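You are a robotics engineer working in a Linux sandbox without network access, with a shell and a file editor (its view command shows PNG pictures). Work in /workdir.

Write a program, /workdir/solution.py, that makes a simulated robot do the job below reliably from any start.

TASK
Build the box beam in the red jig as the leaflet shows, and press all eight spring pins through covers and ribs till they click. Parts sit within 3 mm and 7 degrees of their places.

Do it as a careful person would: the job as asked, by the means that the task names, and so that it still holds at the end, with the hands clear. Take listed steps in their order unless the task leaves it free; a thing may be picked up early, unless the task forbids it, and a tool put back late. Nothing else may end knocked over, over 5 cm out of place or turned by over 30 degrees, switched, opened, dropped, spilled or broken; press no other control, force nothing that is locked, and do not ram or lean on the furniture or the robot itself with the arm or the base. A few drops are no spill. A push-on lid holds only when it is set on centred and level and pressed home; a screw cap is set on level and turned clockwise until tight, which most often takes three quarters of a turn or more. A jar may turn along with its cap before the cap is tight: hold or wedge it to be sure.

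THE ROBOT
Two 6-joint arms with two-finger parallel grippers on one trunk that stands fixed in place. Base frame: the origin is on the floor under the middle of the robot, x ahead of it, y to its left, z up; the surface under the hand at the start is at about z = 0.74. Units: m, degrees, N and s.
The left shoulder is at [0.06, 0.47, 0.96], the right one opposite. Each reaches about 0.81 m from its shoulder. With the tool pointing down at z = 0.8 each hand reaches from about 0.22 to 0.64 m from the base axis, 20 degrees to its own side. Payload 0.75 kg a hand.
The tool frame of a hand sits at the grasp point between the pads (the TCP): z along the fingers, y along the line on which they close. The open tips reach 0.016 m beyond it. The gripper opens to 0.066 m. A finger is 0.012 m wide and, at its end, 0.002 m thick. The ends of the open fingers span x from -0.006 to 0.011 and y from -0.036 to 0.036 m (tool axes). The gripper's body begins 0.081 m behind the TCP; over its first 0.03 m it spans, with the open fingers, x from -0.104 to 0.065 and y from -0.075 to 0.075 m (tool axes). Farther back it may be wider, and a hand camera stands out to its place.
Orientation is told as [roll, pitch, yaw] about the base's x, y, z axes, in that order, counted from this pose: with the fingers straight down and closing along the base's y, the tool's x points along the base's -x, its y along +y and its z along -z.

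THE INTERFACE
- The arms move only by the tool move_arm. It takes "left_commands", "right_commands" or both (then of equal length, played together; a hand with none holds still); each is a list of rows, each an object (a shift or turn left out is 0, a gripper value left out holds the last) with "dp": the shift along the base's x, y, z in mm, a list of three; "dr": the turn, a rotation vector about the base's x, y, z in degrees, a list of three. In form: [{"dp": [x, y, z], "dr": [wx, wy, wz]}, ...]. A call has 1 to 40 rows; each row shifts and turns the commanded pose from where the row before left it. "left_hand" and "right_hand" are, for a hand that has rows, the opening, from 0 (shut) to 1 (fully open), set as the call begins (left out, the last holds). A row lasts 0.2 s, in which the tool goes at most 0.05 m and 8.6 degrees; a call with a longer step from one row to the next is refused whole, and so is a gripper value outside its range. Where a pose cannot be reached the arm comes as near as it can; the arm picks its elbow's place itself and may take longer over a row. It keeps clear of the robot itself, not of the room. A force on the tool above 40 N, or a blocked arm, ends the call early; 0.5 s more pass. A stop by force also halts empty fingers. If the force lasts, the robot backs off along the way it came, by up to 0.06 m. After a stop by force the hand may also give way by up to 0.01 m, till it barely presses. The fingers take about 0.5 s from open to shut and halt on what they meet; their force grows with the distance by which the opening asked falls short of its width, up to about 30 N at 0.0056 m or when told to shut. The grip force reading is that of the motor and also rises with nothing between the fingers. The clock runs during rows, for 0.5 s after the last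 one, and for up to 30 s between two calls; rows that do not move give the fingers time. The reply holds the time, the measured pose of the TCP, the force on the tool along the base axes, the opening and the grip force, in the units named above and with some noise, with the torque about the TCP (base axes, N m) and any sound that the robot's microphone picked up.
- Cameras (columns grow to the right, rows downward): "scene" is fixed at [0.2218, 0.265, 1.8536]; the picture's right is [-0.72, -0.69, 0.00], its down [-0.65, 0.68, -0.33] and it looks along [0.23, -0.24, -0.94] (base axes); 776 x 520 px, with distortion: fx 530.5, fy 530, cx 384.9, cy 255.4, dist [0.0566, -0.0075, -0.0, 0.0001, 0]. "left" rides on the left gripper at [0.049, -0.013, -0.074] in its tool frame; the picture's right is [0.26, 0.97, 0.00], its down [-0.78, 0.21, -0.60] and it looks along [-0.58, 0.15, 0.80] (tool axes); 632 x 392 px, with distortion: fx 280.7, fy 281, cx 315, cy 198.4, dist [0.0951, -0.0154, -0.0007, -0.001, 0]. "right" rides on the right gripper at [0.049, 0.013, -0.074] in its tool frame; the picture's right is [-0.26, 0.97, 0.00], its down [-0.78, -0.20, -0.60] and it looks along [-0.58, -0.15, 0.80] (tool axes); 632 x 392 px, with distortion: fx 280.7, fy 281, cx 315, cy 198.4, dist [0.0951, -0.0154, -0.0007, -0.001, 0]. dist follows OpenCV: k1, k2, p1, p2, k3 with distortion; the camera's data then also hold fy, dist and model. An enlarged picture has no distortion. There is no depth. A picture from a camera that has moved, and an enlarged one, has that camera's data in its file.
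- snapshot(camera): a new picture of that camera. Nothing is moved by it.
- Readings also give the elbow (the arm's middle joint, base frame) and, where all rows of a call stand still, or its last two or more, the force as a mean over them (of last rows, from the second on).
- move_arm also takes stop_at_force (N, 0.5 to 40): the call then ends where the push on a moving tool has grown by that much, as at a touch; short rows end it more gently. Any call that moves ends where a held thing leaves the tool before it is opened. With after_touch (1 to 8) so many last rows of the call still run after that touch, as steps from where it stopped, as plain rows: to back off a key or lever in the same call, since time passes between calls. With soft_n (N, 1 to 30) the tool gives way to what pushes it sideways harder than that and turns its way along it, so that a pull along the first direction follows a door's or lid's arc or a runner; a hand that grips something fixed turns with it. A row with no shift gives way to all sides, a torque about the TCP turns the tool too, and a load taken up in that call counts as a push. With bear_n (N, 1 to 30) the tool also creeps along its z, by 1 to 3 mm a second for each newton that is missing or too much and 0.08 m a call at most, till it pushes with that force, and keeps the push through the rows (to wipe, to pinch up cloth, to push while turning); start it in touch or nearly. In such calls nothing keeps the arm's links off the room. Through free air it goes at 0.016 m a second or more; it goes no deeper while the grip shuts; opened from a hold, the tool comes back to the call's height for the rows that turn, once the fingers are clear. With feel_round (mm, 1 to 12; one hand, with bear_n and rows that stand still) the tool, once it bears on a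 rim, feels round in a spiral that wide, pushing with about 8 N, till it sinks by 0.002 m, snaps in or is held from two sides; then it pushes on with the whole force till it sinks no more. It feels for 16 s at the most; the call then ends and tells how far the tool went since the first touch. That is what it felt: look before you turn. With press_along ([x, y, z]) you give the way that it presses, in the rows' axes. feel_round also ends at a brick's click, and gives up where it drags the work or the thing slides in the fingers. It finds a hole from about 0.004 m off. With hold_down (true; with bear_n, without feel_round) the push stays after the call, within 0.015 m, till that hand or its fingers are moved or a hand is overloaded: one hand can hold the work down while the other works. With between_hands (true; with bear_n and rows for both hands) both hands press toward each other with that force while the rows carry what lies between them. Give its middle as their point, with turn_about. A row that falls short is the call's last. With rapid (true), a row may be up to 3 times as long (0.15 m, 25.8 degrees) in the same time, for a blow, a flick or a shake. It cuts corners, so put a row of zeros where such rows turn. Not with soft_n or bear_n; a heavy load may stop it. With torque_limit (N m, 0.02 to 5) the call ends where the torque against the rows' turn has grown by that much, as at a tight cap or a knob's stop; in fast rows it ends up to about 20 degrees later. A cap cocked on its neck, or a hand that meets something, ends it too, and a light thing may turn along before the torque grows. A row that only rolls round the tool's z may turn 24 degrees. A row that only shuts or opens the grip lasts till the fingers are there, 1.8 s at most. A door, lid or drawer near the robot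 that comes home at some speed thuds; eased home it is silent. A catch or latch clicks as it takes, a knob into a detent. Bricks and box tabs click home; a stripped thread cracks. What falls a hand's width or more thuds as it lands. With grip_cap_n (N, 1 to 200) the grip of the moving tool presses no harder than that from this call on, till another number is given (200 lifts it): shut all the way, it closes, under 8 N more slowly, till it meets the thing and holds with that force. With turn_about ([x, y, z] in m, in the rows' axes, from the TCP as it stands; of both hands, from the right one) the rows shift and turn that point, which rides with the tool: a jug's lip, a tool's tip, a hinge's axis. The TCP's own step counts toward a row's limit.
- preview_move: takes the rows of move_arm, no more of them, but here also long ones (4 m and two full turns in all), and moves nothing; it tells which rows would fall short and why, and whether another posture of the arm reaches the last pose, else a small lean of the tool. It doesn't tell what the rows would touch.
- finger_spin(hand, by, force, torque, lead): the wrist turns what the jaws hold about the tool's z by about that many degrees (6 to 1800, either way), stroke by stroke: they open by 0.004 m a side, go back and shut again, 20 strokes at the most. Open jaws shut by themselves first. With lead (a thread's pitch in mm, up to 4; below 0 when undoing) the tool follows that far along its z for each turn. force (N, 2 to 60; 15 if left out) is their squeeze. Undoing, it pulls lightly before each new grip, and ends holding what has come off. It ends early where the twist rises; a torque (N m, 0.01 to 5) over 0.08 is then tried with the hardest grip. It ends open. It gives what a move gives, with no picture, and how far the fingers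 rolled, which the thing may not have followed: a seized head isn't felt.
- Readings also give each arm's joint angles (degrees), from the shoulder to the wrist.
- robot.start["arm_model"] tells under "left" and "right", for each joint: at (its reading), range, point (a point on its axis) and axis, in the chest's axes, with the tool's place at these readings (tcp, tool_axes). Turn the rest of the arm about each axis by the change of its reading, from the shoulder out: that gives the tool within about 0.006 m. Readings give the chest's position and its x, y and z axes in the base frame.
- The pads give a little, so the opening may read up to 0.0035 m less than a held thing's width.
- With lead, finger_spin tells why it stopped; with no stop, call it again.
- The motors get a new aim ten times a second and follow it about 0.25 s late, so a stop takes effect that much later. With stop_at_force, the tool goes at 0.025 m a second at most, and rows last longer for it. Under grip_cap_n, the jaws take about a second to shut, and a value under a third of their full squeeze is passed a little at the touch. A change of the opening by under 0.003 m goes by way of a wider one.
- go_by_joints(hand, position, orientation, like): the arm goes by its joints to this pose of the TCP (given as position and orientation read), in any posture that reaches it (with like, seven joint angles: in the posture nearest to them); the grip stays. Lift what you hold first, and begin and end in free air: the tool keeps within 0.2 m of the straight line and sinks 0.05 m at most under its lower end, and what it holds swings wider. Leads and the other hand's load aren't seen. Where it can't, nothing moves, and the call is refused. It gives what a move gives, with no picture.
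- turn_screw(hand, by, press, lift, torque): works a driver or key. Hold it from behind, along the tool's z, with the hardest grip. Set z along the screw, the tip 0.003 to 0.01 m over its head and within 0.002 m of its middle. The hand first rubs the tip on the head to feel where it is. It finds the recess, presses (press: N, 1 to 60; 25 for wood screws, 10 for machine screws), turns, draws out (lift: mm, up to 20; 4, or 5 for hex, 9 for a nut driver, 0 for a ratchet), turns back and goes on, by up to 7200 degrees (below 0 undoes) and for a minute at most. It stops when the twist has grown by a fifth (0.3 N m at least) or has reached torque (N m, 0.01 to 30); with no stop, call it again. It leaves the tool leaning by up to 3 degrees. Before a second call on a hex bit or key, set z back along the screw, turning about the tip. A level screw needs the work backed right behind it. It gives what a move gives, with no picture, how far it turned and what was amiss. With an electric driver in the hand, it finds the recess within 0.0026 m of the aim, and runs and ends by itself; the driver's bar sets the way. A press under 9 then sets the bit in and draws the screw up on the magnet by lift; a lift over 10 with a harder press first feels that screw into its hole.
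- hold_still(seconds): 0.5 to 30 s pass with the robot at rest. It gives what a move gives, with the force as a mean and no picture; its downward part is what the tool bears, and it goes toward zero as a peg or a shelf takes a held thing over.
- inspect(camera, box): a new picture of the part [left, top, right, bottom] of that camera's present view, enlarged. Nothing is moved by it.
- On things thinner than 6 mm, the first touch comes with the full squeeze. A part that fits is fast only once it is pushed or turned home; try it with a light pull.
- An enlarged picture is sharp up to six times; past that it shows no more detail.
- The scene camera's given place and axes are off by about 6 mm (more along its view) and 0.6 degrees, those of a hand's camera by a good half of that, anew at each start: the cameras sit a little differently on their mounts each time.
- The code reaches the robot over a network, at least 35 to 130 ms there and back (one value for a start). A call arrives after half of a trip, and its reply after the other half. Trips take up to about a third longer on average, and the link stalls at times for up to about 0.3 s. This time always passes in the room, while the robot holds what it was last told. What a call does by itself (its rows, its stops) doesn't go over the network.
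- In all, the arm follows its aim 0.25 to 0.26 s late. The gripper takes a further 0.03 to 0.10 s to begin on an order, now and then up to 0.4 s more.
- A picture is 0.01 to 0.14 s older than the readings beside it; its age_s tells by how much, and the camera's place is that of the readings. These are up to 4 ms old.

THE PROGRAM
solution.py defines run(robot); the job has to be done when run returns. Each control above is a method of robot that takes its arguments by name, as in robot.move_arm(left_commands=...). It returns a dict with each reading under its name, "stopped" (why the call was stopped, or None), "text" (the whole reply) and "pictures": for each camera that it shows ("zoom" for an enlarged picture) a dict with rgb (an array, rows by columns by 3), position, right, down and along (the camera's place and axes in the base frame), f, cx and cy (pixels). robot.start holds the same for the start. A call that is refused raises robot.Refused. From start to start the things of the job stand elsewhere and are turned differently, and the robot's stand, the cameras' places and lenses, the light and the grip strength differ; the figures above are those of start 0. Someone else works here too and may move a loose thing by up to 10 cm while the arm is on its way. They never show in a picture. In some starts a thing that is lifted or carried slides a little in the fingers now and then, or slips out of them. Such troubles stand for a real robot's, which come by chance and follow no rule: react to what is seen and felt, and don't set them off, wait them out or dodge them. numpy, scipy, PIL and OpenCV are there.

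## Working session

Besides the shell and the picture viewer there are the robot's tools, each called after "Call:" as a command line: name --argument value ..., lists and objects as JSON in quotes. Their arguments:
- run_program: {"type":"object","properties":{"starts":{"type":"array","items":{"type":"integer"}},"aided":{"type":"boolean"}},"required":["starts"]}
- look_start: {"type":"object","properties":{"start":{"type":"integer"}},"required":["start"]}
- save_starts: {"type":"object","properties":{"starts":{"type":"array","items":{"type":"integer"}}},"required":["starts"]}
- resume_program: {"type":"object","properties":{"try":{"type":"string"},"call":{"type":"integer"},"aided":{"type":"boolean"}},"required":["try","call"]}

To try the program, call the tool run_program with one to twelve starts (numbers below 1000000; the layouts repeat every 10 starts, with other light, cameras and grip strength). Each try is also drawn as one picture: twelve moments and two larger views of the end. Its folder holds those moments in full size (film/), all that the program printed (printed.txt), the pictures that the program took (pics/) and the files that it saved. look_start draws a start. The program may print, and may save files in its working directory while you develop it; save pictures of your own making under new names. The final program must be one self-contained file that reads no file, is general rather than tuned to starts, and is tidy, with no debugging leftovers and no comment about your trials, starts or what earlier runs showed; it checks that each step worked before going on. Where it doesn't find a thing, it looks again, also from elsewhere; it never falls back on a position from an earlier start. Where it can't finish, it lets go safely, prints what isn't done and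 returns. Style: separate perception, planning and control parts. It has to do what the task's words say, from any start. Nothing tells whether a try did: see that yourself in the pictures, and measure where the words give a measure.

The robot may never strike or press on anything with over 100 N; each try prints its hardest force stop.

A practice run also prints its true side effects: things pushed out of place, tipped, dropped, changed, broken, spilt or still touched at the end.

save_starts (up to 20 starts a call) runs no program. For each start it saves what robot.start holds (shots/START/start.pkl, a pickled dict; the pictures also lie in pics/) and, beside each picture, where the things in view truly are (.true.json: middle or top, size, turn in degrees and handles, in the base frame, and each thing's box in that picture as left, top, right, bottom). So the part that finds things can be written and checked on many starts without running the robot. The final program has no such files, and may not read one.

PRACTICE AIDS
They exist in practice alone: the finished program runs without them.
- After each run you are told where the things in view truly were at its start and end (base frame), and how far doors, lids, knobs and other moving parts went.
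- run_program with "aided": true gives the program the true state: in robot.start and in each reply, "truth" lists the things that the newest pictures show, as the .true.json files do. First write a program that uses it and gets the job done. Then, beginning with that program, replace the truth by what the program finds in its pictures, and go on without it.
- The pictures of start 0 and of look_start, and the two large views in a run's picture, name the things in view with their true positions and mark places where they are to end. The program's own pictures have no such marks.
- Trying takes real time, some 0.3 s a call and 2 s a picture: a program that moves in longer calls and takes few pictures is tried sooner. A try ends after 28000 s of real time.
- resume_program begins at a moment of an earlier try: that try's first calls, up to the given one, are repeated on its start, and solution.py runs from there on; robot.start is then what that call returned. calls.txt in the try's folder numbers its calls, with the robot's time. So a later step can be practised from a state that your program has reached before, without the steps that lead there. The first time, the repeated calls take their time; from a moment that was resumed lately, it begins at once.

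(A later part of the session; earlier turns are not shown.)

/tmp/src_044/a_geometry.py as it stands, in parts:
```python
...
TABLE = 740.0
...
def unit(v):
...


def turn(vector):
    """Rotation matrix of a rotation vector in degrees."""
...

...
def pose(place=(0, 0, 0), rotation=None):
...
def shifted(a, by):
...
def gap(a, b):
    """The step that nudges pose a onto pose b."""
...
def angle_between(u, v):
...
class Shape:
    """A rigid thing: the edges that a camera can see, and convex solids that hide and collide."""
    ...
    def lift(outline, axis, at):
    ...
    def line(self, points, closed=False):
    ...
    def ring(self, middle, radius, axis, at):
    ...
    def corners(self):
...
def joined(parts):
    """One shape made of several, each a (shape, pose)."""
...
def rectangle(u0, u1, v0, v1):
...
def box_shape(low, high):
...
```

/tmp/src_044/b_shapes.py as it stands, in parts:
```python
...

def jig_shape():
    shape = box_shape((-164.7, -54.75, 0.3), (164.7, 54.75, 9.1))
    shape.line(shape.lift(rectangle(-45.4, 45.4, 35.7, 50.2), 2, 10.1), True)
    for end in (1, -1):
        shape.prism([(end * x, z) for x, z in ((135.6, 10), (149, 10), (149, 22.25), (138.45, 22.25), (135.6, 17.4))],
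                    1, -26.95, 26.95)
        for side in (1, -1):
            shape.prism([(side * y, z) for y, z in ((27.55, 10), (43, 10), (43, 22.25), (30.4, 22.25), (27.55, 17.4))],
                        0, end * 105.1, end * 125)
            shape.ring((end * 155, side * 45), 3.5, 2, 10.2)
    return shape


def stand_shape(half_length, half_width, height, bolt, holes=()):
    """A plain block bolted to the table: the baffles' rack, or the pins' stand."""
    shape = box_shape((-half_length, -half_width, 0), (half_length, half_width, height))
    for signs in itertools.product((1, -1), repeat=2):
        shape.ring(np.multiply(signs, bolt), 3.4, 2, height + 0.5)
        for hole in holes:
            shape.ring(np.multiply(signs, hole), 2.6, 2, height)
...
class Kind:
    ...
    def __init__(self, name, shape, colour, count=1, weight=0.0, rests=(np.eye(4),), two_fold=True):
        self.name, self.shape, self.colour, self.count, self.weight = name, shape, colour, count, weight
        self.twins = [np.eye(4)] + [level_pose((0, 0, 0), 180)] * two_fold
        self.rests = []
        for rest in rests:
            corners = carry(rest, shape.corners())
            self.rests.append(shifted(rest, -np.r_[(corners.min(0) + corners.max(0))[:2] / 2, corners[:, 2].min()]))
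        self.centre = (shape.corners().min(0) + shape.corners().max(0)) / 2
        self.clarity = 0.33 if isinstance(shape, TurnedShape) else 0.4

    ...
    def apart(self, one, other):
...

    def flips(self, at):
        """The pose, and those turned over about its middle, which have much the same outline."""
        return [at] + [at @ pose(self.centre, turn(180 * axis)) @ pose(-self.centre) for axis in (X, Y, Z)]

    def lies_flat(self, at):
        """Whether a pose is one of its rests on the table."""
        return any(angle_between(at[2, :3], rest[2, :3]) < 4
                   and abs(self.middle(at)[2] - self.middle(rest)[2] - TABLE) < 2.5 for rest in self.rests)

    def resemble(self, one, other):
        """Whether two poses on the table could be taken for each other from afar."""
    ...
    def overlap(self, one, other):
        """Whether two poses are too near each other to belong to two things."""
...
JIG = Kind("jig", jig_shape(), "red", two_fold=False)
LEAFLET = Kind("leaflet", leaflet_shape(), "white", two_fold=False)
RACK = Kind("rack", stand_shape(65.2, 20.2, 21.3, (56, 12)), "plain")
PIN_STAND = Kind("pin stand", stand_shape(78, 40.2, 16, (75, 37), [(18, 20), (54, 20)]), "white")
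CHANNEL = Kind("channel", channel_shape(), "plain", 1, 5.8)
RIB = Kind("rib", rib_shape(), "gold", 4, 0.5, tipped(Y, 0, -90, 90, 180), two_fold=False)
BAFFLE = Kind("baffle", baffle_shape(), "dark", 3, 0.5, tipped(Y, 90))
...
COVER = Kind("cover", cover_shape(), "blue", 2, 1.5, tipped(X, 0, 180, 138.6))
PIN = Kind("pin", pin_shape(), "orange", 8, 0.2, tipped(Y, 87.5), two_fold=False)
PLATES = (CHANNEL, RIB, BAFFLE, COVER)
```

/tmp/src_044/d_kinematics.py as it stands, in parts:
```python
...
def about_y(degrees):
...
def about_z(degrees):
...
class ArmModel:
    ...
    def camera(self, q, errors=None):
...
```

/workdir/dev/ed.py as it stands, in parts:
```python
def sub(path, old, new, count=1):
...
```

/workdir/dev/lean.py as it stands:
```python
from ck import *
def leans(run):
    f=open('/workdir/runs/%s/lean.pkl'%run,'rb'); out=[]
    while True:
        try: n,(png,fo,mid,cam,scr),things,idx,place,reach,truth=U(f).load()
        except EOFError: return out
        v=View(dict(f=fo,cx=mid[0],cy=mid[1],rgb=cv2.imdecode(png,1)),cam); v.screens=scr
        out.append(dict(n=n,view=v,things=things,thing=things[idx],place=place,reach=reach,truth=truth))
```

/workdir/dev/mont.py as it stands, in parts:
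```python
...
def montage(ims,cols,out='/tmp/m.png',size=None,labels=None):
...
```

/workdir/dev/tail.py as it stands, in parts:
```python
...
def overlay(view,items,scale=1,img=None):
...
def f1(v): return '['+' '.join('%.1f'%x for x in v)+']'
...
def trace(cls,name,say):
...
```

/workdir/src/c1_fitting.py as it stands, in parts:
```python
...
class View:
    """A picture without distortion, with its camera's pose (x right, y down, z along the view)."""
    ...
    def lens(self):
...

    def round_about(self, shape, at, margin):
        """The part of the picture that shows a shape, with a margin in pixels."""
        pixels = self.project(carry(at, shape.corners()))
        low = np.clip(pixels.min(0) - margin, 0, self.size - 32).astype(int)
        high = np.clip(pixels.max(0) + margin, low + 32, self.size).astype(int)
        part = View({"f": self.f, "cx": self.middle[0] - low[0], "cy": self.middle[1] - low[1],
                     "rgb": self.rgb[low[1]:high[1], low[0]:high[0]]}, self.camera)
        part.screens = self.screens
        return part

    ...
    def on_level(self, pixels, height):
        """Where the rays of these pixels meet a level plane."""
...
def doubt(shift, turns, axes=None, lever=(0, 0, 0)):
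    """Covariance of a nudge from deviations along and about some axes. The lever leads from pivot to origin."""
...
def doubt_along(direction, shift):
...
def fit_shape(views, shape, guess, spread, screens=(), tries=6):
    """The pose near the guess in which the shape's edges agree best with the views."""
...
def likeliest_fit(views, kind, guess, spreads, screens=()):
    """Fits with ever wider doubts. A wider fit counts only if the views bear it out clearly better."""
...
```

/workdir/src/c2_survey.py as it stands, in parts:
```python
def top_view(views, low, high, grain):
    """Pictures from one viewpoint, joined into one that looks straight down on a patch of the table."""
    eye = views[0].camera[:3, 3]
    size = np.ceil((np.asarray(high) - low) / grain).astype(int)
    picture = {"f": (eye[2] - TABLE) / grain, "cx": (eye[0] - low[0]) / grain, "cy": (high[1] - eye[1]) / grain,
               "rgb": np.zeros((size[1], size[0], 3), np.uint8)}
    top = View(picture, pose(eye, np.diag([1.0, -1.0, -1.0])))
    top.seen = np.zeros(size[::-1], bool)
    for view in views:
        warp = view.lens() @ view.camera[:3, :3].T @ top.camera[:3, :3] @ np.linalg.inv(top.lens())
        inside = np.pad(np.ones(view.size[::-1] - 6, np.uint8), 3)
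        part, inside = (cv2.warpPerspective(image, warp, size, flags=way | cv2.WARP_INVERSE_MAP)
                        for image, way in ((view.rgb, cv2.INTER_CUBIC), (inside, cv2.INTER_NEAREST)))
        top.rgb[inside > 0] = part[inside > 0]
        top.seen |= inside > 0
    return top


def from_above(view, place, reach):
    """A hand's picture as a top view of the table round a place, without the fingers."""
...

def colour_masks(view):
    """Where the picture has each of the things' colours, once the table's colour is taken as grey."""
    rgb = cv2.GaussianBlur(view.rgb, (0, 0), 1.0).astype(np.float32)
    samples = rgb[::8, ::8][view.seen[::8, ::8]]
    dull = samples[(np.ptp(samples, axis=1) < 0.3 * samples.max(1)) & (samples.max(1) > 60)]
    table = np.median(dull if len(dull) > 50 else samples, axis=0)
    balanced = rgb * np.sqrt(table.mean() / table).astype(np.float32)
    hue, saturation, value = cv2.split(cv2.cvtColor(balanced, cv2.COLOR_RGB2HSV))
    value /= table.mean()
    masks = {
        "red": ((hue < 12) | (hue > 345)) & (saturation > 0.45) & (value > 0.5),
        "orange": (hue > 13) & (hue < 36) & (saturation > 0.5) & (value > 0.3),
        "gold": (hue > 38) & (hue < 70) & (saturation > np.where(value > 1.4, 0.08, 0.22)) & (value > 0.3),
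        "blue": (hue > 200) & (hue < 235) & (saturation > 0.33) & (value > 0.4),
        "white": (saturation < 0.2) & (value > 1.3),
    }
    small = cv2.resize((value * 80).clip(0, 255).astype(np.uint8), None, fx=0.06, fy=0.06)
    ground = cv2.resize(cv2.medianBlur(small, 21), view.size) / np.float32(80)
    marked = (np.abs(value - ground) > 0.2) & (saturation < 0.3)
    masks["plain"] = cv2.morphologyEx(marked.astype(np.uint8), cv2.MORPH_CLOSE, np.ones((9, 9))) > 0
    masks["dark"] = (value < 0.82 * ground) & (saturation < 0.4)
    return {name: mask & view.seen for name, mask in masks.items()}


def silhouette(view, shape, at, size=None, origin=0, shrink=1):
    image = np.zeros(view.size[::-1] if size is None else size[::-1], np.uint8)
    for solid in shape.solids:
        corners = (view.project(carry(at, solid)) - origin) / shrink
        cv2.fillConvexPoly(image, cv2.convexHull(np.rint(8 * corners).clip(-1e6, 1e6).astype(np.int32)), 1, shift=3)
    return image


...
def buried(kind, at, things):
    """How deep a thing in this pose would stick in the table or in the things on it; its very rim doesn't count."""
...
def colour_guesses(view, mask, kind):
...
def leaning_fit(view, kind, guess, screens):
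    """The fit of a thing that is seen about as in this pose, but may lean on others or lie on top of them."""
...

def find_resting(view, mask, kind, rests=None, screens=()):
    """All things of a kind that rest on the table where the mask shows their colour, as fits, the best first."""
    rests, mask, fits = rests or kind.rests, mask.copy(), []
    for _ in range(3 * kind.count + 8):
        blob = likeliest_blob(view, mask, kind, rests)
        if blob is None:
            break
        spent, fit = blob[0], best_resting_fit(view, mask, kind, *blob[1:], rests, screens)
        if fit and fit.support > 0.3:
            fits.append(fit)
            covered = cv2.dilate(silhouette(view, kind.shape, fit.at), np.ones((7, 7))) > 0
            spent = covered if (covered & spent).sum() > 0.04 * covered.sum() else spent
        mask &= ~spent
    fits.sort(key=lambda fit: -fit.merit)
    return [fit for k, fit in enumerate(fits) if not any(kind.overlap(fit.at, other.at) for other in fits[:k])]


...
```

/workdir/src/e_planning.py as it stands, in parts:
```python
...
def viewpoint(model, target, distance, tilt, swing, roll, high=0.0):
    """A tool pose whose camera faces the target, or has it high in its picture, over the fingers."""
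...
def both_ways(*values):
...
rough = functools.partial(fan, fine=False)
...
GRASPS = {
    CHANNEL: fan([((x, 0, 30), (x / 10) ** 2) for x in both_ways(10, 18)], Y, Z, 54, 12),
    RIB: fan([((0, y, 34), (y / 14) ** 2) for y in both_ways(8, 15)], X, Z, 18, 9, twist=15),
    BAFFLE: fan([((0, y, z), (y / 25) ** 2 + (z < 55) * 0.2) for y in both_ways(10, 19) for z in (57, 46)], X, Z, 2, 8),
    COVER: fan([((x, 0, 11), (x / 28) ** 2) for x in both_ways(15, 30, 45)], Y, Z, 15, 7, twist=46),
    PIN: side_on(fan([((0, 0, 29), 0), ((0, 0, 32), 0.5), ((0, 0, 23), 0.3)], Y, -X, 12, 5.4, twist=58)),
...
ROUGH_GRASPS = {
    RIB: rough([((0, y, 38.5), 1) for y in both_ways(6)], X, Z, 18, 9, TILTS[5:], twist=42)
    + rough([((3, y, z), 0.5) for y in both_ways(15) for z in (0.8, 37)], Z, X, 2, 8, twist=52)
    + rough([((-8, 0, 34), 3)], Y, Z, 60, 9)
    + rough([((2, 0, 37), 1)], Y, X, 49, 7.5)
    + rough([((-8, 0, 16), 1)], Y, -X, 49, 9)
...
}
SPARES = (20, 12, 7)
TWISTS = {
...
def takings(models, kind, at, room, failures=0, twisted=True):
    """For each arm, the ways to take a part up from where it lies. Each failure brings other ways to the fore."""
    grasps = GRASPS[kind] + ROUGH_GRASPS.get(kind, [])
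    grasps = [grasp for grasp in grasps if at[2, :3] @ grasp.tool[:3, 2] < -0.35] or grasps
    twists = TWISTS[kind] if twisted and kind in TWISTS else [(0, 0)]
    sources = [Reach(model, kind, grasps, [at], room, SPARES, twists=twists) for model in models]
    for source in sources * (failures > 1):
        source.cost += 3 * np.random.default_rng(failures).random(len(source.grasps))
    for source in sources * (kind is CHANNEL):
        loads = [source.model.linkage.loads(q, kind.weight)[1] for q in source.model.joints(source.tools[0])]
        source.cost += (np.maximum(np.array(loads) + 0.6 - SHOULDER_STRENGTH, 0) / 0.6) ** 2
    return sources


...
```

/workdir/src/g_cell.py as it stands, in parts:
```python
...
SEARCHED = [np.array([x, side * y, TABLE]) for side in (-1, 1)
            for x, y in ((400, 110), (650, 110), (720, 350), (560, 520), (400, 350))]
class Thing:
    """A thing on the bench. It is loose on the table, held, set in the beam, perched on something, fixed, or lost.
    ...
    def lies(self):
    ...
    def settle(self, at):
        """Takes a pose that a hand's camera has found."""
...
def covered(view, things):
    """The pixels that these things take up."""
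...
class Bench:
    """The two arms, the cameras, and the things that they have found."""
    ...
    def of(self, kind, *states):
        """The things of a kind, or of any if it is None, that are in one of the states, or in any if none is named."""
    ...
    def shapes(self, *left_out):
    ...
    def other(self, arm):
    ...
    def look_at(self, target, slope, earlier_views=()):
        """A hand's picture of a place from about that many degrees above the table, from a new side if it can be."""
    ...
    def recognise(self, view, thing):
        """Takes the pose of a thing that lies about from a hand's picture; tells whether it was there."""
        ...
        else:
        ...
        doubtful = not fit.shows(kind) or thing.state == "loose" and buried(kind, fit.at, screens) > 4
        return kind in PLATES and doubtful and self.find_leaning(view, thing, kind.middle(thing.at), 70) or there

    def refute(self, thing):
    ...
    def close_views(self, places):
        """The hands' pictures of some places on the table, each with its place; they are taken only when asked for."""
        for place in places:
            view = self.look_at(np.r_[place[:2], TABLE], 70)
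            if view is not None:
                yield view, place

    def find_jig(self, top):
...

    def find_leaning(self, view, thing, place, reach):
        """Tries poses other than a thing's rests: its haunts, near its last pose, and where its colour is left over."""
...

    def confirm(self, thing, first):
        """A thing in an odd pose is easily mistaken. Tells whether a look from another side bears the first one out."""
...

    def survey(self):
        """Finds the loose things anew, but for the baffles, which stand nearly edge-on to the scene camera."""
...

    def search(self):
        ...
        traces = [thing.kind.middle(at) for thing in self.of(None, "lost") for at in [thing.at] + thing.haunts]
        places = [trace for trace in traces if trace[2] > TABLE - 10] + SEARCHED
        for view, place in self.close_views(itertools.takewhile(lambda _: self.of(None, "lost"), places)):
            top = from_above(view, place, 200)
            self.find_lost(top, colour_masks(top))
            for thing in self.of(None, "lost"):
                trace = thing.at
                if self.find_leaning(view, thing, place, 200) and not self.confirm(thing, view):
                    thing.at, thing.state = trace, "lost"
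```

```bash
cd /workdir && cp -r src /tmp/src_046 && cat dev/ed.py && python3 - <<'E'
import sys; sys.path.insert(0,'dev')
from ed import sub
B='src/b_shapes.py'; C='src/c2_survey.py'; E_='src/e_planning.py'; G='src/g_cell.py'
sub(B,'''def jig_shape():
    shape = box_shape((-164.7, -54.75, 0.3), (164.7, 54.75, 9.1))
    shape.line(shape.lift(rectangle(-45.4, 45.4, 35.7, 50.2), 2, 10.1), True)
    for end in (1, -1):
''','''def jig_blocks():
    shape = Shape()
    for end in (1, -1):
''')
sub(B,'''                        0, end * 105.1, end * 125)
            shape.ring((end * 155, side * 45), 3.5, 2, 10.2)
    return shape
''','''                        0, end * 105.1, end * 125)
    return shape


def jig_shape():
    plate = box_shape((-164.7, -54.75, 0.3), (164.7, 54.75, 9.1))
    plate.line(plate.lift(rectangle(-45.4, 45.4, 35.7, 50.2), 2, 10.1), True)
    for signs in itertools.product((1, -1), repeat=2):
        plate.ring(np.multiply(signs, (155, 45)), 3.5, 2, 10.2)
    return joined([(plate, np.eye(4)), (jig_blocks(), np.eye(4))])
''')
sub(B,'''        self.clarity = 0.33''','''        self.radius = np.linalg.norm(shape.corners() - self.centre, axis=1).max()
        self.clarity = 0.33''')
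sub(B,'''    def flips(self, at):
        """The pose, and those turned over about its middle, which have much the same outline."""
        return [at] + [at @ pose(self.centre, turn(180 * axis)) @ pose(-self.centre) for axis in (X, Y, Z)]
''','''    def flips(self, at):
        """The pose, and those turned over about its middle, which have much the same outline."""
        return [at] + [at @ pose(self.centre, turn(180 * axis)) @ pose(-self.centre) for axis in (X, Y, Z)]

    def twist(self, one, other):
        """The least angle by which one pose has to turn to look like the other."""
        if isinstance(self.shape, TurnedShape):
            return angle_between(one[:3, 2], other[:3, 2])
        return min(np.linalg.norm(gap(one @ twin, other)[3:]) for twin in self.twins)
''')
sub(C,'''def colour_masks(view):
    """Where the picture has each of the things' colours, once the table's colour is taken as grey."""
    rgb =''','''def tones(view):
    """A picture's hue, saturation and brightness, once the table's colour is taken as a grey of brightness 1."""
    rgb =''')
sub(C,'''    value /= table.mean()
    masks = {''','''    return hue, saturation, value / table.mean()


def colour_masks(view):
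    """Where the picture has each of the colours that the things show from above."""
    hue, saturation, value = tones(view)
    masks = {''')
sub(C,'''def silhouette(view''','''def shade_mask(view, kind):
    """Where the picture has a small part's colour, in the light or in the shade."""
    hue, saturation, value = tones(view)
    if kind is BAFFLE:
        return (value < 0.6) & (saturation < 0.4)
    low, high = {RIB: (26, 70), COVER: (200, 235), PIN: (13, 36)}[kind]
    least = {RIB: np.where(value > 1.4, 0.12, 0.25), COVER: 0.33, PIN: 0.5}[kind]
    return (hue > low) & (hue < high) & (saturation > least) & (value > 0.12)


def silhouette(view''')
sub(C,'''def find_resting(view''','''def square_view(f, side, camera):
    middle = (side - 1) / 2
    return View({"f": f, "cx": middle, "cy": middle, "rgb": np.zeros((side, side, 3), np.uint8)}, camera)


@functools.lru_cache(maxsize=None)
def aspects(kind, side, many=260):
    """Poses about the origin that show a kind from all round, and its small silhouettes in them as seen along z."""
    tilts, bearings = np.degrees(np.arccos(np.linspace(-1, 1, many))), 137.5 * np.arange(many)
    poses = [pose(rotation=about_y(tilt) @ about_z(bearing)) @ pose(-kind.centre)
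             for tilt, bearing in zip(tilts, bearings)]
    view = square_view(2 * side * 200 / kind.radius, 4 * side, pose(-200 * Z))
    images = [silhouette(view, kind.shape, at).astype(np.float32) for at in poses]
    return poses, np.array([cv2.resize(image, (side, side), interpolation=cv2.INTER_AREA).ravel() for image in images])


def tumbled_guesses(view, weights, kind, pixel, most=20, side=28, spare=5):
    """Distinct poses, however turned, whose silhouettes take in most of the weights round a pixel."""
    eye, (poses, outlines) = view.camera[:3, 3], aspects(kind, side)
    sight, weights = unit(view.on_level(pixel, TABLE) - eye), cv2.GaussianBlur(weights, (0, 0), 1.8)
    facing = turn(unit(np.cross(Z, sight) + 1e-6 * X) * angle_between(Z, sight))
    options, guesses = [], []
    for height, roll in itertools.product((12, 32, 50, 66, 80), range(0, 360, 10)):
        distance = max(eye[2] - TABLE - height, 40) / -sight[2]
        close = square_view(side / 2 * distance / kind.radius, side + 2 * spare, pose(eye, facing @ about_z(roll)))
        patch = cv2.warpPerspective(weights, close.warp_to(view), close.size,
                                    flags=cv2.INTER_LINEAR | cv2.WARP_INVERSE_MAP)
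        windows = np.lib.stride_tricks.sliding_window_view(patch, (side, side))
        scores = outlines @ windows.reshape(-1, side * side).T / close.f ** 2
        for k in np.argsort(-scores.max(1))[:12]:
            row, column = np.subtract(np.unravel_index(scores[k].argmax(), windows.shape[:2]), spare) / close.f
            options.append((scores[k].max(), close.camera @ shifted(poses[k], distance * np.array([column, row, 1]))))
    for _, guess in sorted(options, key=lambda option: -option[0])[:500]:
        if len(guesses) < most and all(kind.twist(guess, other) > 22 for other in guesses):
            guesses.append(guess)
    return guesses


def tumbled_fits(view, weights, kind, place, reach, screens):
    """Fits of a part that may lie any way up, at the thickest patches of its colour within reach of a place."""
    radius = kind.radius * view.f / np.linalg.norm(place - view.camera[:3, 3])
    thickness = cv2.GaussianBlur(np.maximum(weights, 0), (0, 0), radius / 5, borderType=cv2.BORDER_CONSTANT)
    pixels = np.indices(view.size).T
    thickness[np.linalg.norm(view.on_level(pixels, place[2]) - place, axis=-1) > reach] = 0
    fits = []
    for _ in range(3):
        _, thickest, _, pixel = cv2.minMaxLoc(thickness)
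        if thickest < 0.35:
            break
        thickness[np.linalg.norm(pixels - pixel, axis=-1) < radius] = 0
        for guess in tumbled_guesses(view, weights, kind, pixel):
            middle = kind.middle(guess)
            spread = doubt(2.5, 7, lever=guess[:3, 3] - middle) + doubt_along(middle - view.camera[:3, 3], 10)
            fits.append(fit_shape([view.round_about(kind.shape, guess, 30)], kind.shape, guess, spread, screens, 3))
    return [fit for fit in fits if buried(kind, fit.at, screens) > -12]


def colour_match(view, weights, kind, at):
    """How well a silhouette agrees with the patch of colour that it lies on, from 0 to 1."""
    inside = silhouette(view, kind.shape, at)
    rim = (cv2.dilate(inside, np.ones((17, 17))) > 0) & (cv2.dilate(inside, np.ones((5, 5))) == 0)
    colour, inside = np.maximum(weights, 0), (inside > 0) & (weights != 0)
    return colour[inside].sum() / (inside.sum() + colour[rim].sum() + 1)


def find_resting(view''')
sub(C,'''        warp = view.lens() @ view.camera[:3, :3].T @ top.camera[:3, :3] @ np.linalg.inv(top.lens())
''','')
sub(C,'cv2.warpPerspective(image, warp, size, flags=way','cv2.warpPerspective(image, top.warp_to(view), size, flags=way')
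sub('src/c1_fitting.py','''    def round_about(''','''    def warp_to(self, other):
        """The map from this picture's pixels to those of another from the same viewpoint."""
        return other.lens() @ other.camera[:3, :3].T @ self.camera[:3, :3] @ np.linalg.inv(self.lens())

    def round_about(''')

old=open(G).read()
a=old.index('    def find_leaning('); b=old.index('    def survey(')
new='''    def colour_weights(self, view, thing):
        """How far each pixel of a hand's picture speaks for a small part being there. The fingers say nothing."""
        kind = thing.kind
        view.seen = cv2.dilate(silhouette(view, *view.screens[0]), np.ones((9, 9))) == 0
        known = covered(view, [other for other in self.things
                               if other is not thing and other.kind in (kind, PIN, RACK, LEAFLET)])
        for jig in self.of(JIG) * (kind is BAFFLE):
            known |= cv2.dilate(silhouette(view, jig_blocks(), jig.at), np.ones((7, 7))) > 0
        return (np.where(shade_mask(view, kind), np.where(known, 0.1, 1), -0.7) * view.seen).astype(np.float32)

    def leaning_fits(self, view, thing, place, reach, hints=()):
        """Fits of a thing in poses other than its rests, distinct ones only and the best first.

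        They start from its haunts and other hints, from its last pose, and from where its colour is left over.
        """
        kind, screens = thing.kind, self.shapes(thing)
        others = [other for other in self.of(kind) + self.of(LEAFLET) + self.of(RACK) if other is not thing]
        fits = [likeliest_fit([view], kind, at, [doubt(1, 1.5), doubt(4, 6)], screens) for at in [*thing.haunts, *hints]]
        if kind in PLATES:
            top = from_above(view, place, reach)
            left_over = colour_masks(top)[kind.colour] & ~covered(top, others)
            fallen = shifted(thing.at, buried(kind, thing.at, screens) * Z)
            guesses = [thing.at] if kind is CHANNEL else kind.flips(thing.at)
            guesses += [fallen] + colour_guesses(top, left_over, kind)
            fits += [leaning_fit(view, kind, guess, screens) for guess in guesses]
        if kind is not CHANNEL:
            weights = self.colour_weights(view, thing)
            fits += tumbled_fits(view, weights, kind, place, reach, screens)
            for fit in fits:
                fit.merit += max(colour_match(view, weights, kind, fit.at) - 0.4, 0) / 4
        taken, best = [other.at for other in others if other.kind is kind and other.lies()], []
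        for fit in sorted(fits, key=lambda fit: -fit.merit):
            free = not any(kind.overlap(fit.at, at) for at in taken)
            if free and fit.points > 60 and not any(kind.alike(fit.at, other.at) for other in best):
                best.append(fit)
        return best

    def find_leaning(self, view, thing, place, reach):
        """A thing in an odd pose is easily mistaken, so a look from another side has to bear the first one out."""
        kind = thing.kind
        firsts = [fit for fit in self.leaning_fits(view, thing, place, reach)[:3] if fit.merit > 0.42]
        if not firsts:
            return
        middle = kind.middle(firsts[0].at)
        other_view = self.look_at(middle, 50, [view]) or view
        seconds = self.leaning_fits(other_view, thing, middle, 60, [fit.at for fit in firsts])
        pairs = [pair for pair in itertools.product(firsts, seconds) if kind.alike(pair[0].at, pair[1].at)]
        for pair in sorted(pairs, key=lambda pair: -pair[0].merit - pair[1].merit)[:1]:
            if pair[1].merit > 0.4 and pair[0].merit + pair[1].merit > 0.93:
                thing.settle(max(pair, key=lambda fit: fit.merit).at)

'''
open(G,'w').write(old[:a]+new+old[b:])
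sub(G,'''        return kind in PLATES and doubtful and self.find_leaning(view, thing, kind.middle(thing.at), 70) or there
''','''        if doubtful and (kind in PLATES or thing.state == "perched"):
            for fit in self.leaning_fits(view, thing, kind.middle(thing.at), 70)[:1]:
                if fit.merit > 0.48:
                    thing.settle(fit.at)
                    return True
        return there
''')
sub(G,'''                trace = thing.at
                if self.find_leaning(view, thing, place, 200) and not self.confirm(thing, view):
                    thing.at, thing.state = trace, "lost"''','''                self.find_leaning(view, thing, place, 200)''')
sub(G,'''        places = [trace for trace in traces if trace[2] > TABLE - 10] + SEARCHED
        for view, place in self.close_views(itertools.takewhile(lambda _: self.of(None, "lost"), places)):
''','''        traces = [np.r_[trace[:2], TABLE + 30] for trace in traces if trace[2] > TABLE - 10]
        places = itertools.takewhile(lambda _: self.of(None, "lost"), traces + SEARCHED + 2 * traces)
        for view, place in self.close_views(places):
''')
sub(G,'''        """The hands' pictures of some places on the table, each with its place; they are taken only when asked for."""
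        for place in places:
            view = self.look_at(np.r_[place[:2], TABLE], 70)
            if view is not None:
                yield view, place
''','''        """The hands' pictures of some places, each with its place; they are taken only when asked for.

        A place that comes again is seen from another side.
        """
        views = {}
        for place in places:
            earlier = views.setdefault(tuple(place), [])
            view = self.look_at(place, 55 if earlier else 70, earlier)
            if view is not None:
                earlier.append(view)
                yield view, place
''')
sub(B,'''    def lies_flat(''','''    def alike(self, one, other):
        """Whether two poses are the same but for what two looks from different sides may differ by."""
        return self.apart(one, other) < 10 and self.twist(one, other) < 14

    def lies_flat(''')
sub(E_,'+ rough([((2, 0, 37), 1)], Y, X, 49, 7.5)','+ rough([((2, 0, 37), 1)], Y, X, 49, 5.5)')
sub(E_,'''SPARES = (20, 12, 7)''','''SIDE_GRASPS = {
    RIB: [grasp for side in (1, -1) for points, closing, width in (([(0, 34), (0, 4)], X, 18), ([(-8, 19)], X, 2),
                                                                   ([(0, 19)], Z, 38), ([(3, 37), (3, 0.8)], Z, 2))
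          for grasp in rough([((x, 17 * side, z), 1.5) for x, z in points], closing, side * Y, width, 6)],
    COVER: rough([((x, 0, 4), 1 + (x / 28) ** 2) for x in both_ways(15, 45)], Y, Z, 49, 4)
    + [grasp for side in (1, -1)
       for grasp in rough([((x, 19 * side, 1), 1 + (x / 28) ** 2) for x in both_ways(15, 45)], Z, side * Y, 2, 6)
       + rough([((54 * side, 0, 11), 3)], Y, side * X, 15, 8)],
}
SPARES = (20, 12, 7)''')
sub(E_,'''    grasps = GRASPS[kind] + ROUGH_GRASPS.get(kind, [])
''','''    grasps = GRASPS[kind] + ROUGH_GRASPS.get(kind, []) + ([] if kind.lies_flat(at) else SIDE_GRASPS.get(kind, []))
''')
E
cat > dev/t_lean.py <<'E'
from lean import *
import ck as _ck
for nm in ('fit_shape','likeliest_fit'): setattr(_ck,nm,{'fit_shape':_ck._fit,'likeliest_fit':_ck._lik}[nm])
import vis
vis.fit_shape=_ck._fit
def truth_off(l,kind,at):
    T=[(1000*np.array(t['centre']),t['yaw'],t['tilt']) for t in l['truth'] if kind.name in t['name']]
    if not T: return 'no truth'
    c,yaw,tilt=min(T,key=lambda t:np.linalg.norm(t[0]-kind.middle(at)))
    return '%s tilt %.0f/%.0f'%(f1(kind.middle(at)-c),angle_between(at[:3,2],Z),tilt)
for run in sys.argv[1:]:
    b=Bench.__new__(Bench)
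    for l in leans(run):
        b.things=l['things']; t0=time.time(); th=l['thing']; place=np.r_[l['place'][:2],max(l['place'][2],TABLE) if len(l['place'])>2 and l['place'][2]<830 else TABLE+30]
        F=b.leaning_fits(l['view'],th,place,l['reach'])
        print(run[-2:],l['n'],th.kind.name,place.round(),'t%.1f'%(time.time()-t0),' | '.join('%.2f(%.2f/%.2f) %s'%(f.merit,f.support,f.firmness,truth_off(l,th.kind,f.at)) for f in F[:2] if f.merit>0.36),flush=True)
E
cd dev; (python3 t_lean.py 046_start80 046_start82 > /tmp/a.txt 2>&1 &  python3 t_lean.py 046_start85 046_start87 > /tmp/b.txt 2>&1; wait); cat /tmp/a.txt /tmp/b.txt | sed 's/  */ /g' | awk 'NF>7 && /tilt|Error|File/' ; cat /tmp/a.txt /tmp/b.txt | wc -l
```

```text
def sub(path, old, new, count=1):
    path='/workdir/'+path if not path.startswith('/') else path
    s=open(path).read(); assert s.count(old)==count or (count==0 and old in s),(path,old,s.count(old)); open(path,'w').write(s.replace(old,new))
80 60 rib [400. 110. 740.] t2.0 0.55(0.44/0.38) [3.6 -5.7 5.7] tilt 72/0 | 0.41(0.35/0.33) [5.3 -9.3 -4.7] tilt 36/0
80 170 channel [562. 118. 763.] t4.0 0.65(0.70/0.54) [3.6 0.0 -0.2] tilt 3/3 | 0.51(0.64/0.26) [3.8 -24.8 -1.6] tilt 3/3
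80 209 channel [562. 118. 763.] t4.1 0.64(0.72/0.48) [3.1 -0.0 -0.6] tilt 3/3 | 0.38(0.49/0.15) [2.8 -47.7 4.0] tilt 0/3
80 211 channel [554. 123. 786.] t0.8 0.45(0.50/0.36) [5.7 -5.5 -4.6] tilt 3/3
80 315 rib [553. 208. 770.] t9.2 0.69(0.59/0.52) [2.9 -0.6 -0.0] tilt 1/0 | 0.48(0.37/0.32) [10.5 -2.1 -2.7] tilt 23/0
80 404 rib [419. 650. 760.] t14.3 0.88(0.82/0.79) [2.3 -0.4 -1.7] tilt 88/90 | 0.66(0.61/0.54) [6.0 -0.1 7.7] tilt 88/90
80 535 baffle [552. 242. 770.] t9.5 0.58(0.51/0.44) [2.9 -0.9 -1.0] tilt 34/35 | 0.38(0.31/0.27) [4.7 -0.7 -0.1] tilt 51/35
80 537 baffle [598. 350. 779.] t11.6 0.80(0.74/0.64) [2.8 -0.0 -0.5] tilt 35/35 | 0.72(0.69/0.50) [15.6 -15.0 -25.5] tilt 24/35
80 539 baffle [ 400. -110. 740.] t10.2 0.37(0.30/0.15) [-291.6 -258.5 -17.4] tilt 36/90
80 541 baffle [ 650. -110. 740.] t4.4 0.47(0.61/0.19) [-58.2 -235.7 -46.1] tilt 103/90 | 0.46(0.60/0.19) [-58.3 -235.5 -46.2] tilt 65/90
80 546 baffle [ 720. -350. 740.] t4.5 0.50(0.47/0.31) [31.7 -479.5 -43.8] tilt 111/90 | 0.47(0.44/0.26) [29.8 -482.2 -41.2] tilt 37/90
80 548 baffle [ 560. -520. 740.] t6.9 0.59(0.80/0.16) [26.8 -718.7 -14.8] tilt 128/90 | 0.55(0.75/0.14) [43.2 -719.9 -27.6] tilt 144/90
80 550 baffle [ 400. -350. 740.] t7.4 0.45(0.51/0.31) [-34.8 -470.9 -14.9] tilt 124/90 | 0.42(0.49/0.27) [-22.0 -455.0 -33.0] tilt 40/90
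80 552 baffle [400. 110. 740.] t9.3 0.41(0.32/0.19) [-290.9 -188.6 -19.7] tilt 30/90
80 554 baffle [650. 110. 740.] t6.5 0.40(0.42/0.36) [-8.6 -246.2 2.3] tilt 96/90 | 0.39(0.39/0.38) [-8.3 -250.9 -0.2] tilt 90/90
82 185 rib [493. 60. 770.] t14.2 0.54(0.41/0.38) [-1.0 5.3 -0.9] tilt 44/44 | 0.42(0.31/0.26) [-0.0 6.3 0.4] tilt 143/44
82 204 rib [650. 110. 740.] t8.0 0.61(0.50/0.46) [-1.4 5.0 1.6] tilt 44/44 | 0.54(0.44/0.40) [1.3 3.6 3.4] tilt 144/44
85 188 rib [509. 157. 770.] t6.4 0.60(0.50/0.49) [7.3 -5.0 -0.4] tilt 6/0 | 0.49(0.37/0.36) [5.3 -3.3 16.0] tilt 161/0
85 274 rib [496. 27. 770.] t10.9 0.57(0.45/0.43) [5.8 -3.6 -1.4] tilt 43/44 | 0.48(0.38/0.31) [6.9 -3.0 -0.8] tilt 143/44
85 295 rib [650. 110. 740.] t12.2 0.50(0.40/0.36) [5.5 -2.8 -2.9] tilt 42/44 | 0.43(0.33/0.31) [8.7 -4.8 2.3] tilt 144/44
85 373 rib [496. 27. 770.] t14.7 0.62(0.50/0.46) [7.0 -4.8 -2.6] tilt 11/15 | 0.54(0.46/0.35) [4.3 -1.1 16.3] tilt 175/15
85 390 rib [ 400. -350. 740.] t4.2 0.36(0.36/0.19) [-121.8 -485.8 13.8] tilt 47/90
85 394 rib [650. 110. 740.] t11.8 0.49(0.46/0.42) [2.5 3.6 1.1] tilt 34/15 | 0.49(0.48/0.43) [2.6 -1.8 14.4] tilt 45/15
85 402 rib [560. 520. 740.] t7.5 0.71(0.60/0.54) [170.0 487.4 4.9] tilt 99/0 | 0.56(0.50/0.30) [173.6 486.5 6.0] tilt 87/0
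87 277 rib [539. 5. 770.] t8.9 0.51(0.39/0.38) [5.5 0.4 -2.4] tilt 88/87 | 0.41(0.32/0.30) [3.5 -7.9 -45.5] tilt 170/87
87 300 rib [650. 110. 740.] t7.9 0.51(0.40/0.37) [4.0 1.9 -5.3] tilt 88/87 | 0.48(0.37/0.34) [1.8 5.0 -14.6] tilt 92/87
87 329 rib [539. 5. 770.] t11.3 0.54(0.42/0.40) [5.4 0.5 -1.3] tilt 87/87 | 0.45(0.33/0.31) [6.2 -1.3 -6.7] tilt 90/87
87 352 rib [650. 110. 740.] t6.4 0.51(0.41/0.36) [4.8 1.1 -3.7] tilt 87/87 | 0.44(0.33/0.31) [2.7 4.4 -7.0] tilt 71/87
87 542 rib [539. 5. 770.] t4.3 0.49(0.37/0.35) [4.5 0.0 -2.1] tilt 80/79 | 0.37(0.32/0.27) [6.3 -5.3 -10.7] tilt 88/79
87 542 rib [539. 5. 770.] t4.0 0.49(0.37/0.35) [4.5 0.0 -2.1] tilt 80/79 | 0.37(0.32/0.27) [6.3 -5.3 -10.7] tilt 88/79
87 551 rib [560. 5. 771.] t3.8 0.53(0.41/0.39) [4.2 0.2 -1.8] tilt 80/79 | 0.42(0.32/0.28) [4.6 0.7 -0.4] tilt 100/79
87 551 rib [560. 5. 771.] t3.6 0.53(0.41/0.39) [4.2 0.2 -1.8] tilt 80/79 | 0.42(0.32/0.28) [4.6 0.7 -0.4] tilt 100/79
87 567 rib [400. 110. 740.] t1.5 0.67(0.57/0.53) [3.8 2.2 -3.9] tilt 78/79 | 0.52(0.45/0.39) [3.7 4.3 -2.2] tilt 77/79
113
```

```bash
cd /workdir/dev && cat > t_lean2.py <<'E'
from lean import *
import ck as _ck, vis
vis.fit_shape=_ck._fit; vis.likeliest_fit=_ck._lik
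_ck.fit_shape=_ck._fit; _ck.likeliest_fit=_ck._lik
ims=[];lab=[]
b=Bench.__new__(Bench)
for a in sys.argv[1:]:
    s,n=a.split(':')
    l=[l for l in leans('046_start'+s) if l['n']==int(n)][0]
    b.things=l['things']; th=l['thing']; place=np.r_[l['place'][:2],max(l['place'][2],TABLE) if len(l['place'])>2 and l['place'][2]<830 else TABLE+30]
    F=b.leaning_fits(l['view'],th,place,l['reach'])
    f=F[0]; print(a,'%.2f'%f.merit,th.kind.middle(f.at).round(),'buried %.1f'%buried(th.kind,f.at,b.shapes(th)),'match %.2f'%colour_match(l['view'],b.colour_weights(l['view'],th),th.kind,f.at),'n',int(f.points))
    ims.append(overlay(l['view'],[(th.kind.shape,f.at,b.shapes(th))])); lab.append(a)
montage(ims,2,'/tmp/m.png',labels=lab)
E
python3 t_lean2.py 80:60 80:546 80:548 80:550 85:402 80:537
```

```text
80:60 0.55 [340. 293. 765.] buried -2.0 match 0.90 n 74
80:546 0.50 [ 594. -257.  753.] buried 38.2 match 0.72 n 117
80:548 0.59 [ 589. -496.  782.] buried 1.7 match 0.18 n 141
80:550 0.45 [ 527. -248.  782.] buried 9.1 match 0.13 n 80
85:402 0.71 [674. 641. 776.] buried -3.2 match 0.94 n 60
80:537 0.80 [566. 243. 814.] buried 0.9 match 0.76 n 122
```

View /tmp/m.png

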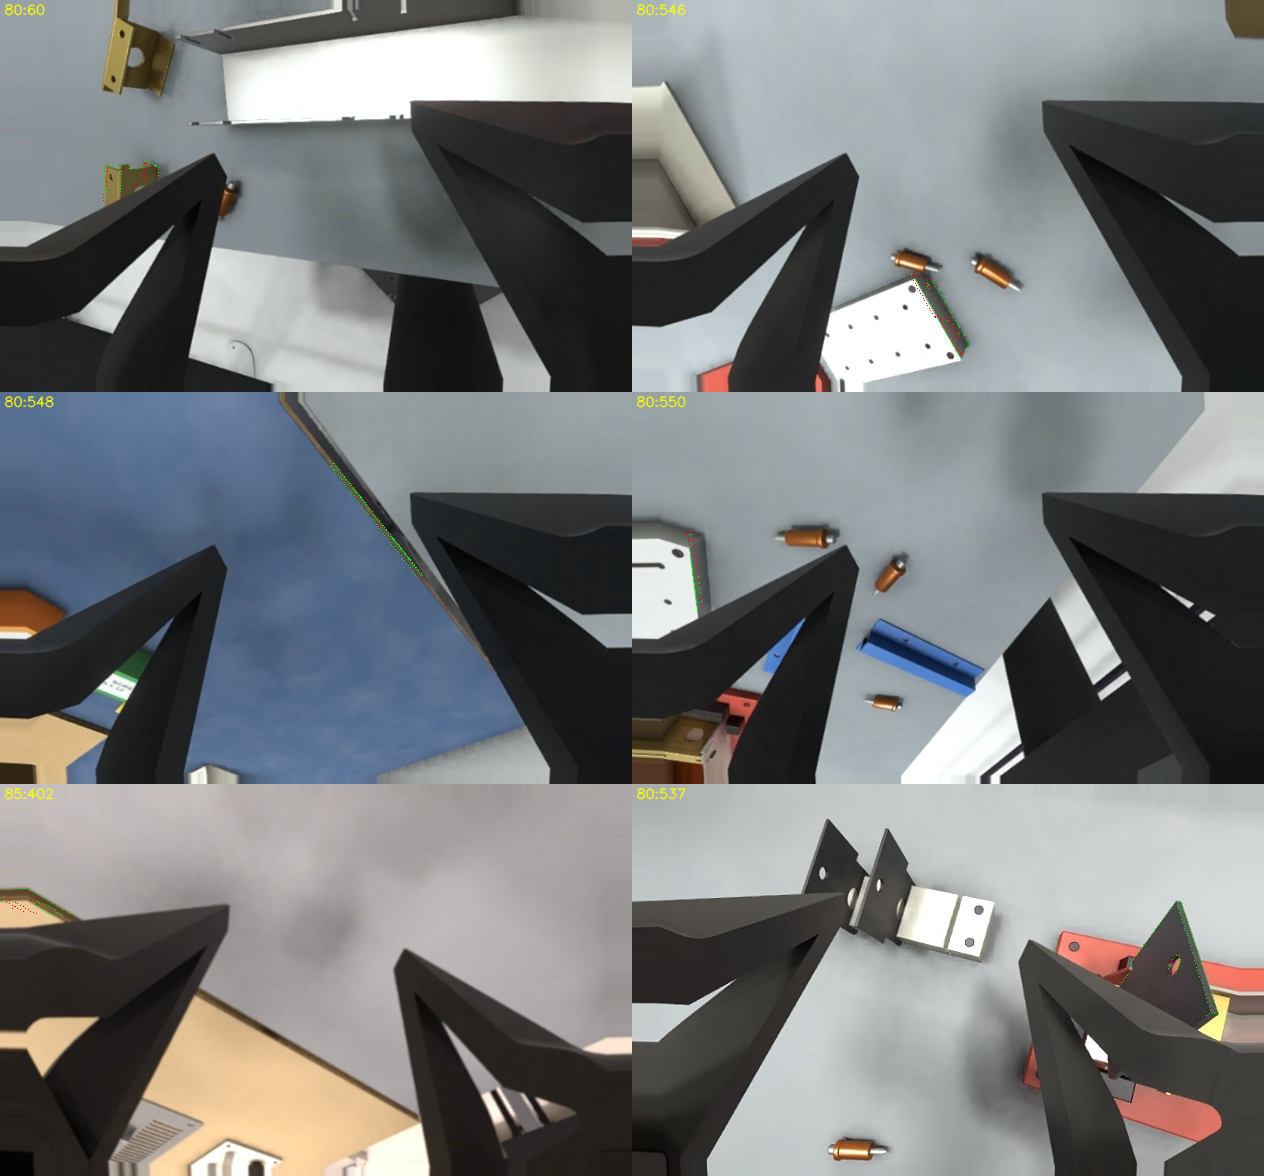

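```bash
cd /workdir && python3 - <<'E'
import sys; sys.path.insert(0,'dev')
from ed import sub
G='src/g_cell.py'; C='src/c2_survey.py'
old=open(G).read()
a=old.index('    def find_leaning('); b=old.index('    def survey(')
new='''    def find_leaning(self, view, thing, place):
        """A thing in an odd pose is easily mistaken, so a look from another side has to bear the last one out."""
        kind, views, fits = thing.kind, [view], self.leaning_fits(view, thing, place, 200)
        while fits and fits[0].merit > 0.42 and len(views) < 3:
            middle = kind.middle(fits[0].at)
            views.append(self.look_at(middle, 50, views))
            if views[-1] is None:
                return
            earlier, fits = fits, self.leaning_fits(views[-1], thing, middle, 60, [fit.at for fit in fits])
            pairs = [(one.merit + two.merit, max(one, two, key=lambda fit: fit.merit))
                     for one in earlier for two in fits if two.merit > 0.4 and kind.alike(one.at, two.at)]
            merit, fit = max(pairs, key=lambda pair: pair[0], default=(0, None))
            if merit > 0.93:
                return thing.settle(fit.at)

'''
open(G,'w').write(old[:a]+new+old[b:])
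sub(G,'self.find_leaning(view, thing, place, 200)','self.find_leaning(view, thing, place)')
sub(G,'''            free = not any(kind.overlap(fit.at, at) for at in taken)
            if free and fit.points > 60 and not any(kind.alike(fit.at, other.at) for other in best):
                best.append(fit)
        return best
''','''            sound = fit.points > 60 and fit.firmness > 0.22 and not any(kind.overlap(fit.at, at) for at in taken)
            if sound and not any(kind.alike(fit.at, other.at) for other in best):
                best.append(fit)
        return best[:3]
''')
sub(G,'''"""Fits of a thing in poses other than its rests, distinct ones only and the best first.''','''"""The best few distinct fits of a thing that needn't lie flat.''')
sub(G,'''        fits = [likeliest_fit([view], kind, at, [doubt(1, 1.5), doubt(4, 6)], screens) for at in [*thing.haunts, *hints]]
''','''        spreads = [doubt(1, 1.5), doubt(4, 6)]
        fits = [likeliest_fit([view], kind, at, spreads, screens) for at in [*thing.haunts, *hints]]
''')
sub(C,'if buried(kind, fit.at, screens) > -12]','if -12 < buried(kind, fit.at, screens) < 25]')
E
cat > dev/t_reg.py <<'E'
from ck import *
import ck as _ck, vis
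vis.fit_shape=_ck._fit; vis.likeliest_fit=_ck._lik
KS=[JIG,LEAFLET,RACK,PIN_STAND,CHANNEL,RIB,BAFFLE,COVER,PIN]
def kind_of(shape): return next((k for k in KS if k.shape is shape),None)
b=Bench.__new__(Bench)
for run in sys.argv[1:]:
    seen=set()
    for r in fits(run):
        kind=kind_of(r['shape'])
        if r['who'] not in('check_set','resting_fit') or kind in (None,CHANNEL,PIN_STAND) or r['n'] in seen: continue
        if r['who']=='resting_fit' and kind is PIN and r['n']%3: continue
        seen.add(r['n'])
        things=[Thing(kind_of(s),at,'set') for s,at in r['screens'] if kind_of(s)]
        th=Thing(kind,pose((0,0,900)),'lost'); b.things=things+[th]
        t0=time.time(); mid=kind.middle(r['at'])
        F=b.leaning_fits(r['views'][-1],th,mid,70)
        print(run[-2:],r['n'],r['who'][:5],kind.name,'t%.0f'%(time.time()-t0),' | '.join('%.2f %s'%(f.merit,'OK' if kind.alike(f.at,r['at']) else 'd%.0f a%.0f'%(kind.apart(f.at,r['at']),kind.twist(f.at,r['at']))) for f in F[:2]),flush=True)
E
cd dev; (timeout 500 python3 t_reg.py 042_start60 > /tmp/a.txt 2>&1 &  timeout 500 python3 t_reg.py 043_start65 > /tmp/b.txt 2>&1; wait); cat /tmp/a.txt /tmp/b.txt
```

```text
60 51 resti pin t2 
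60 75 resti pin t1 
60 137 resti rib t8 0.73 OK | 0.67 d2 a175
60 161 check rib t9 0.27 d5 a20
60 163 resti rib t4 0.79 OK | 0.70 d4 a16
60 203 check rib t12 
60 206 resti rib t7 0.63 OK | 0.57 d2 a175
60 232 check rib t13 0.30 d18 a175 | 0.28 d32 a101
60 234 resti rib t7 0.72 OK | 0.64 d9 a176
60 251 resti rib t8 0.72 OK | 0.66 d0 a177
60 274 check rib t4 
60 276 resti baffle t6 
60 305 check baffle t7 0.42 d21 a91 | 0.34 d5 a100
60 307 resti baffle t0 
60 337 check baffle t6 
60 339 resti baffle t0 
60 383 check baffle t5 0.45 d29 a9 | 0.43 d4 a86
60 385 resti cover t5 0.80 OK | 0.58 d16 a9
60 404 resti cover t6 0.73 OK | 0.41 d76 a125
60 433 check cover t10 0.70 OK | 0.45 d22 a47
60 438 resti cover t6 0.76 OK | 0.55 d17 a8
60 457 resti cover t6 0.68 OK
60 490 resti cover t5 0.70 OK | 0.52 d86 a88
60 518 check cover t10 0.68 OK | 0.46 d14 a173
60 551 check pin t1 
60 553 check pin t0 
60 612 resti pin t1 
60 681 resti pin t1 0.38 d5 a31
60 786 resti pin t0 
60 834 resti pin t0 
65 92 resti rib t10 0.68 OK | 0.62 d2 a174
65 116 check rib t9 0.38 d31 a173 | 0.37 OK
65 118 resti rib t4 0.64 OK | 0.53 d3 a179
65 141 check rib t12 0.38 OK | 0.29 d7 a178
65 143 resti rib t8 0.59 OK | 0.50 d2 a175
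65 166 check rib t13 0.36 d20 a90 | 0.33 d38 a133
65 169 resti rib t8 0.75 OK | 0.70 d1 a174
65 187 resti rib t8 0.60 OK | 0.54 d1 a175
65 210 check rib t11 0.36 d6 a179 | 0.26 d6 a180
65 214 resti baffle t0 
65 243 check baffle t9 0.41 d44 a90 | 0.39 d73 a128
65 245 resti baffle t0 
65 274 check baffle t7 0.41 d83 a90 | 0.37 d35 a60
65 276 resti baffle t0 
65 320 check baffle t6 0.47 d8 a66 | 0.46 d29 a98
65 322 resti cover t6 0.79 OK | 0.50 d26 a158
65 341 resti cover t9 0.68 OK | 0.48 d7 a138
65 368 check cover t14 0.72 OK | 0.39 d15 a128
65 373 resti cover t8 0.76 OK | 0.45 d41 a105
65 402 check cover t8 0.69 OK | 0.45 d11 a178
```

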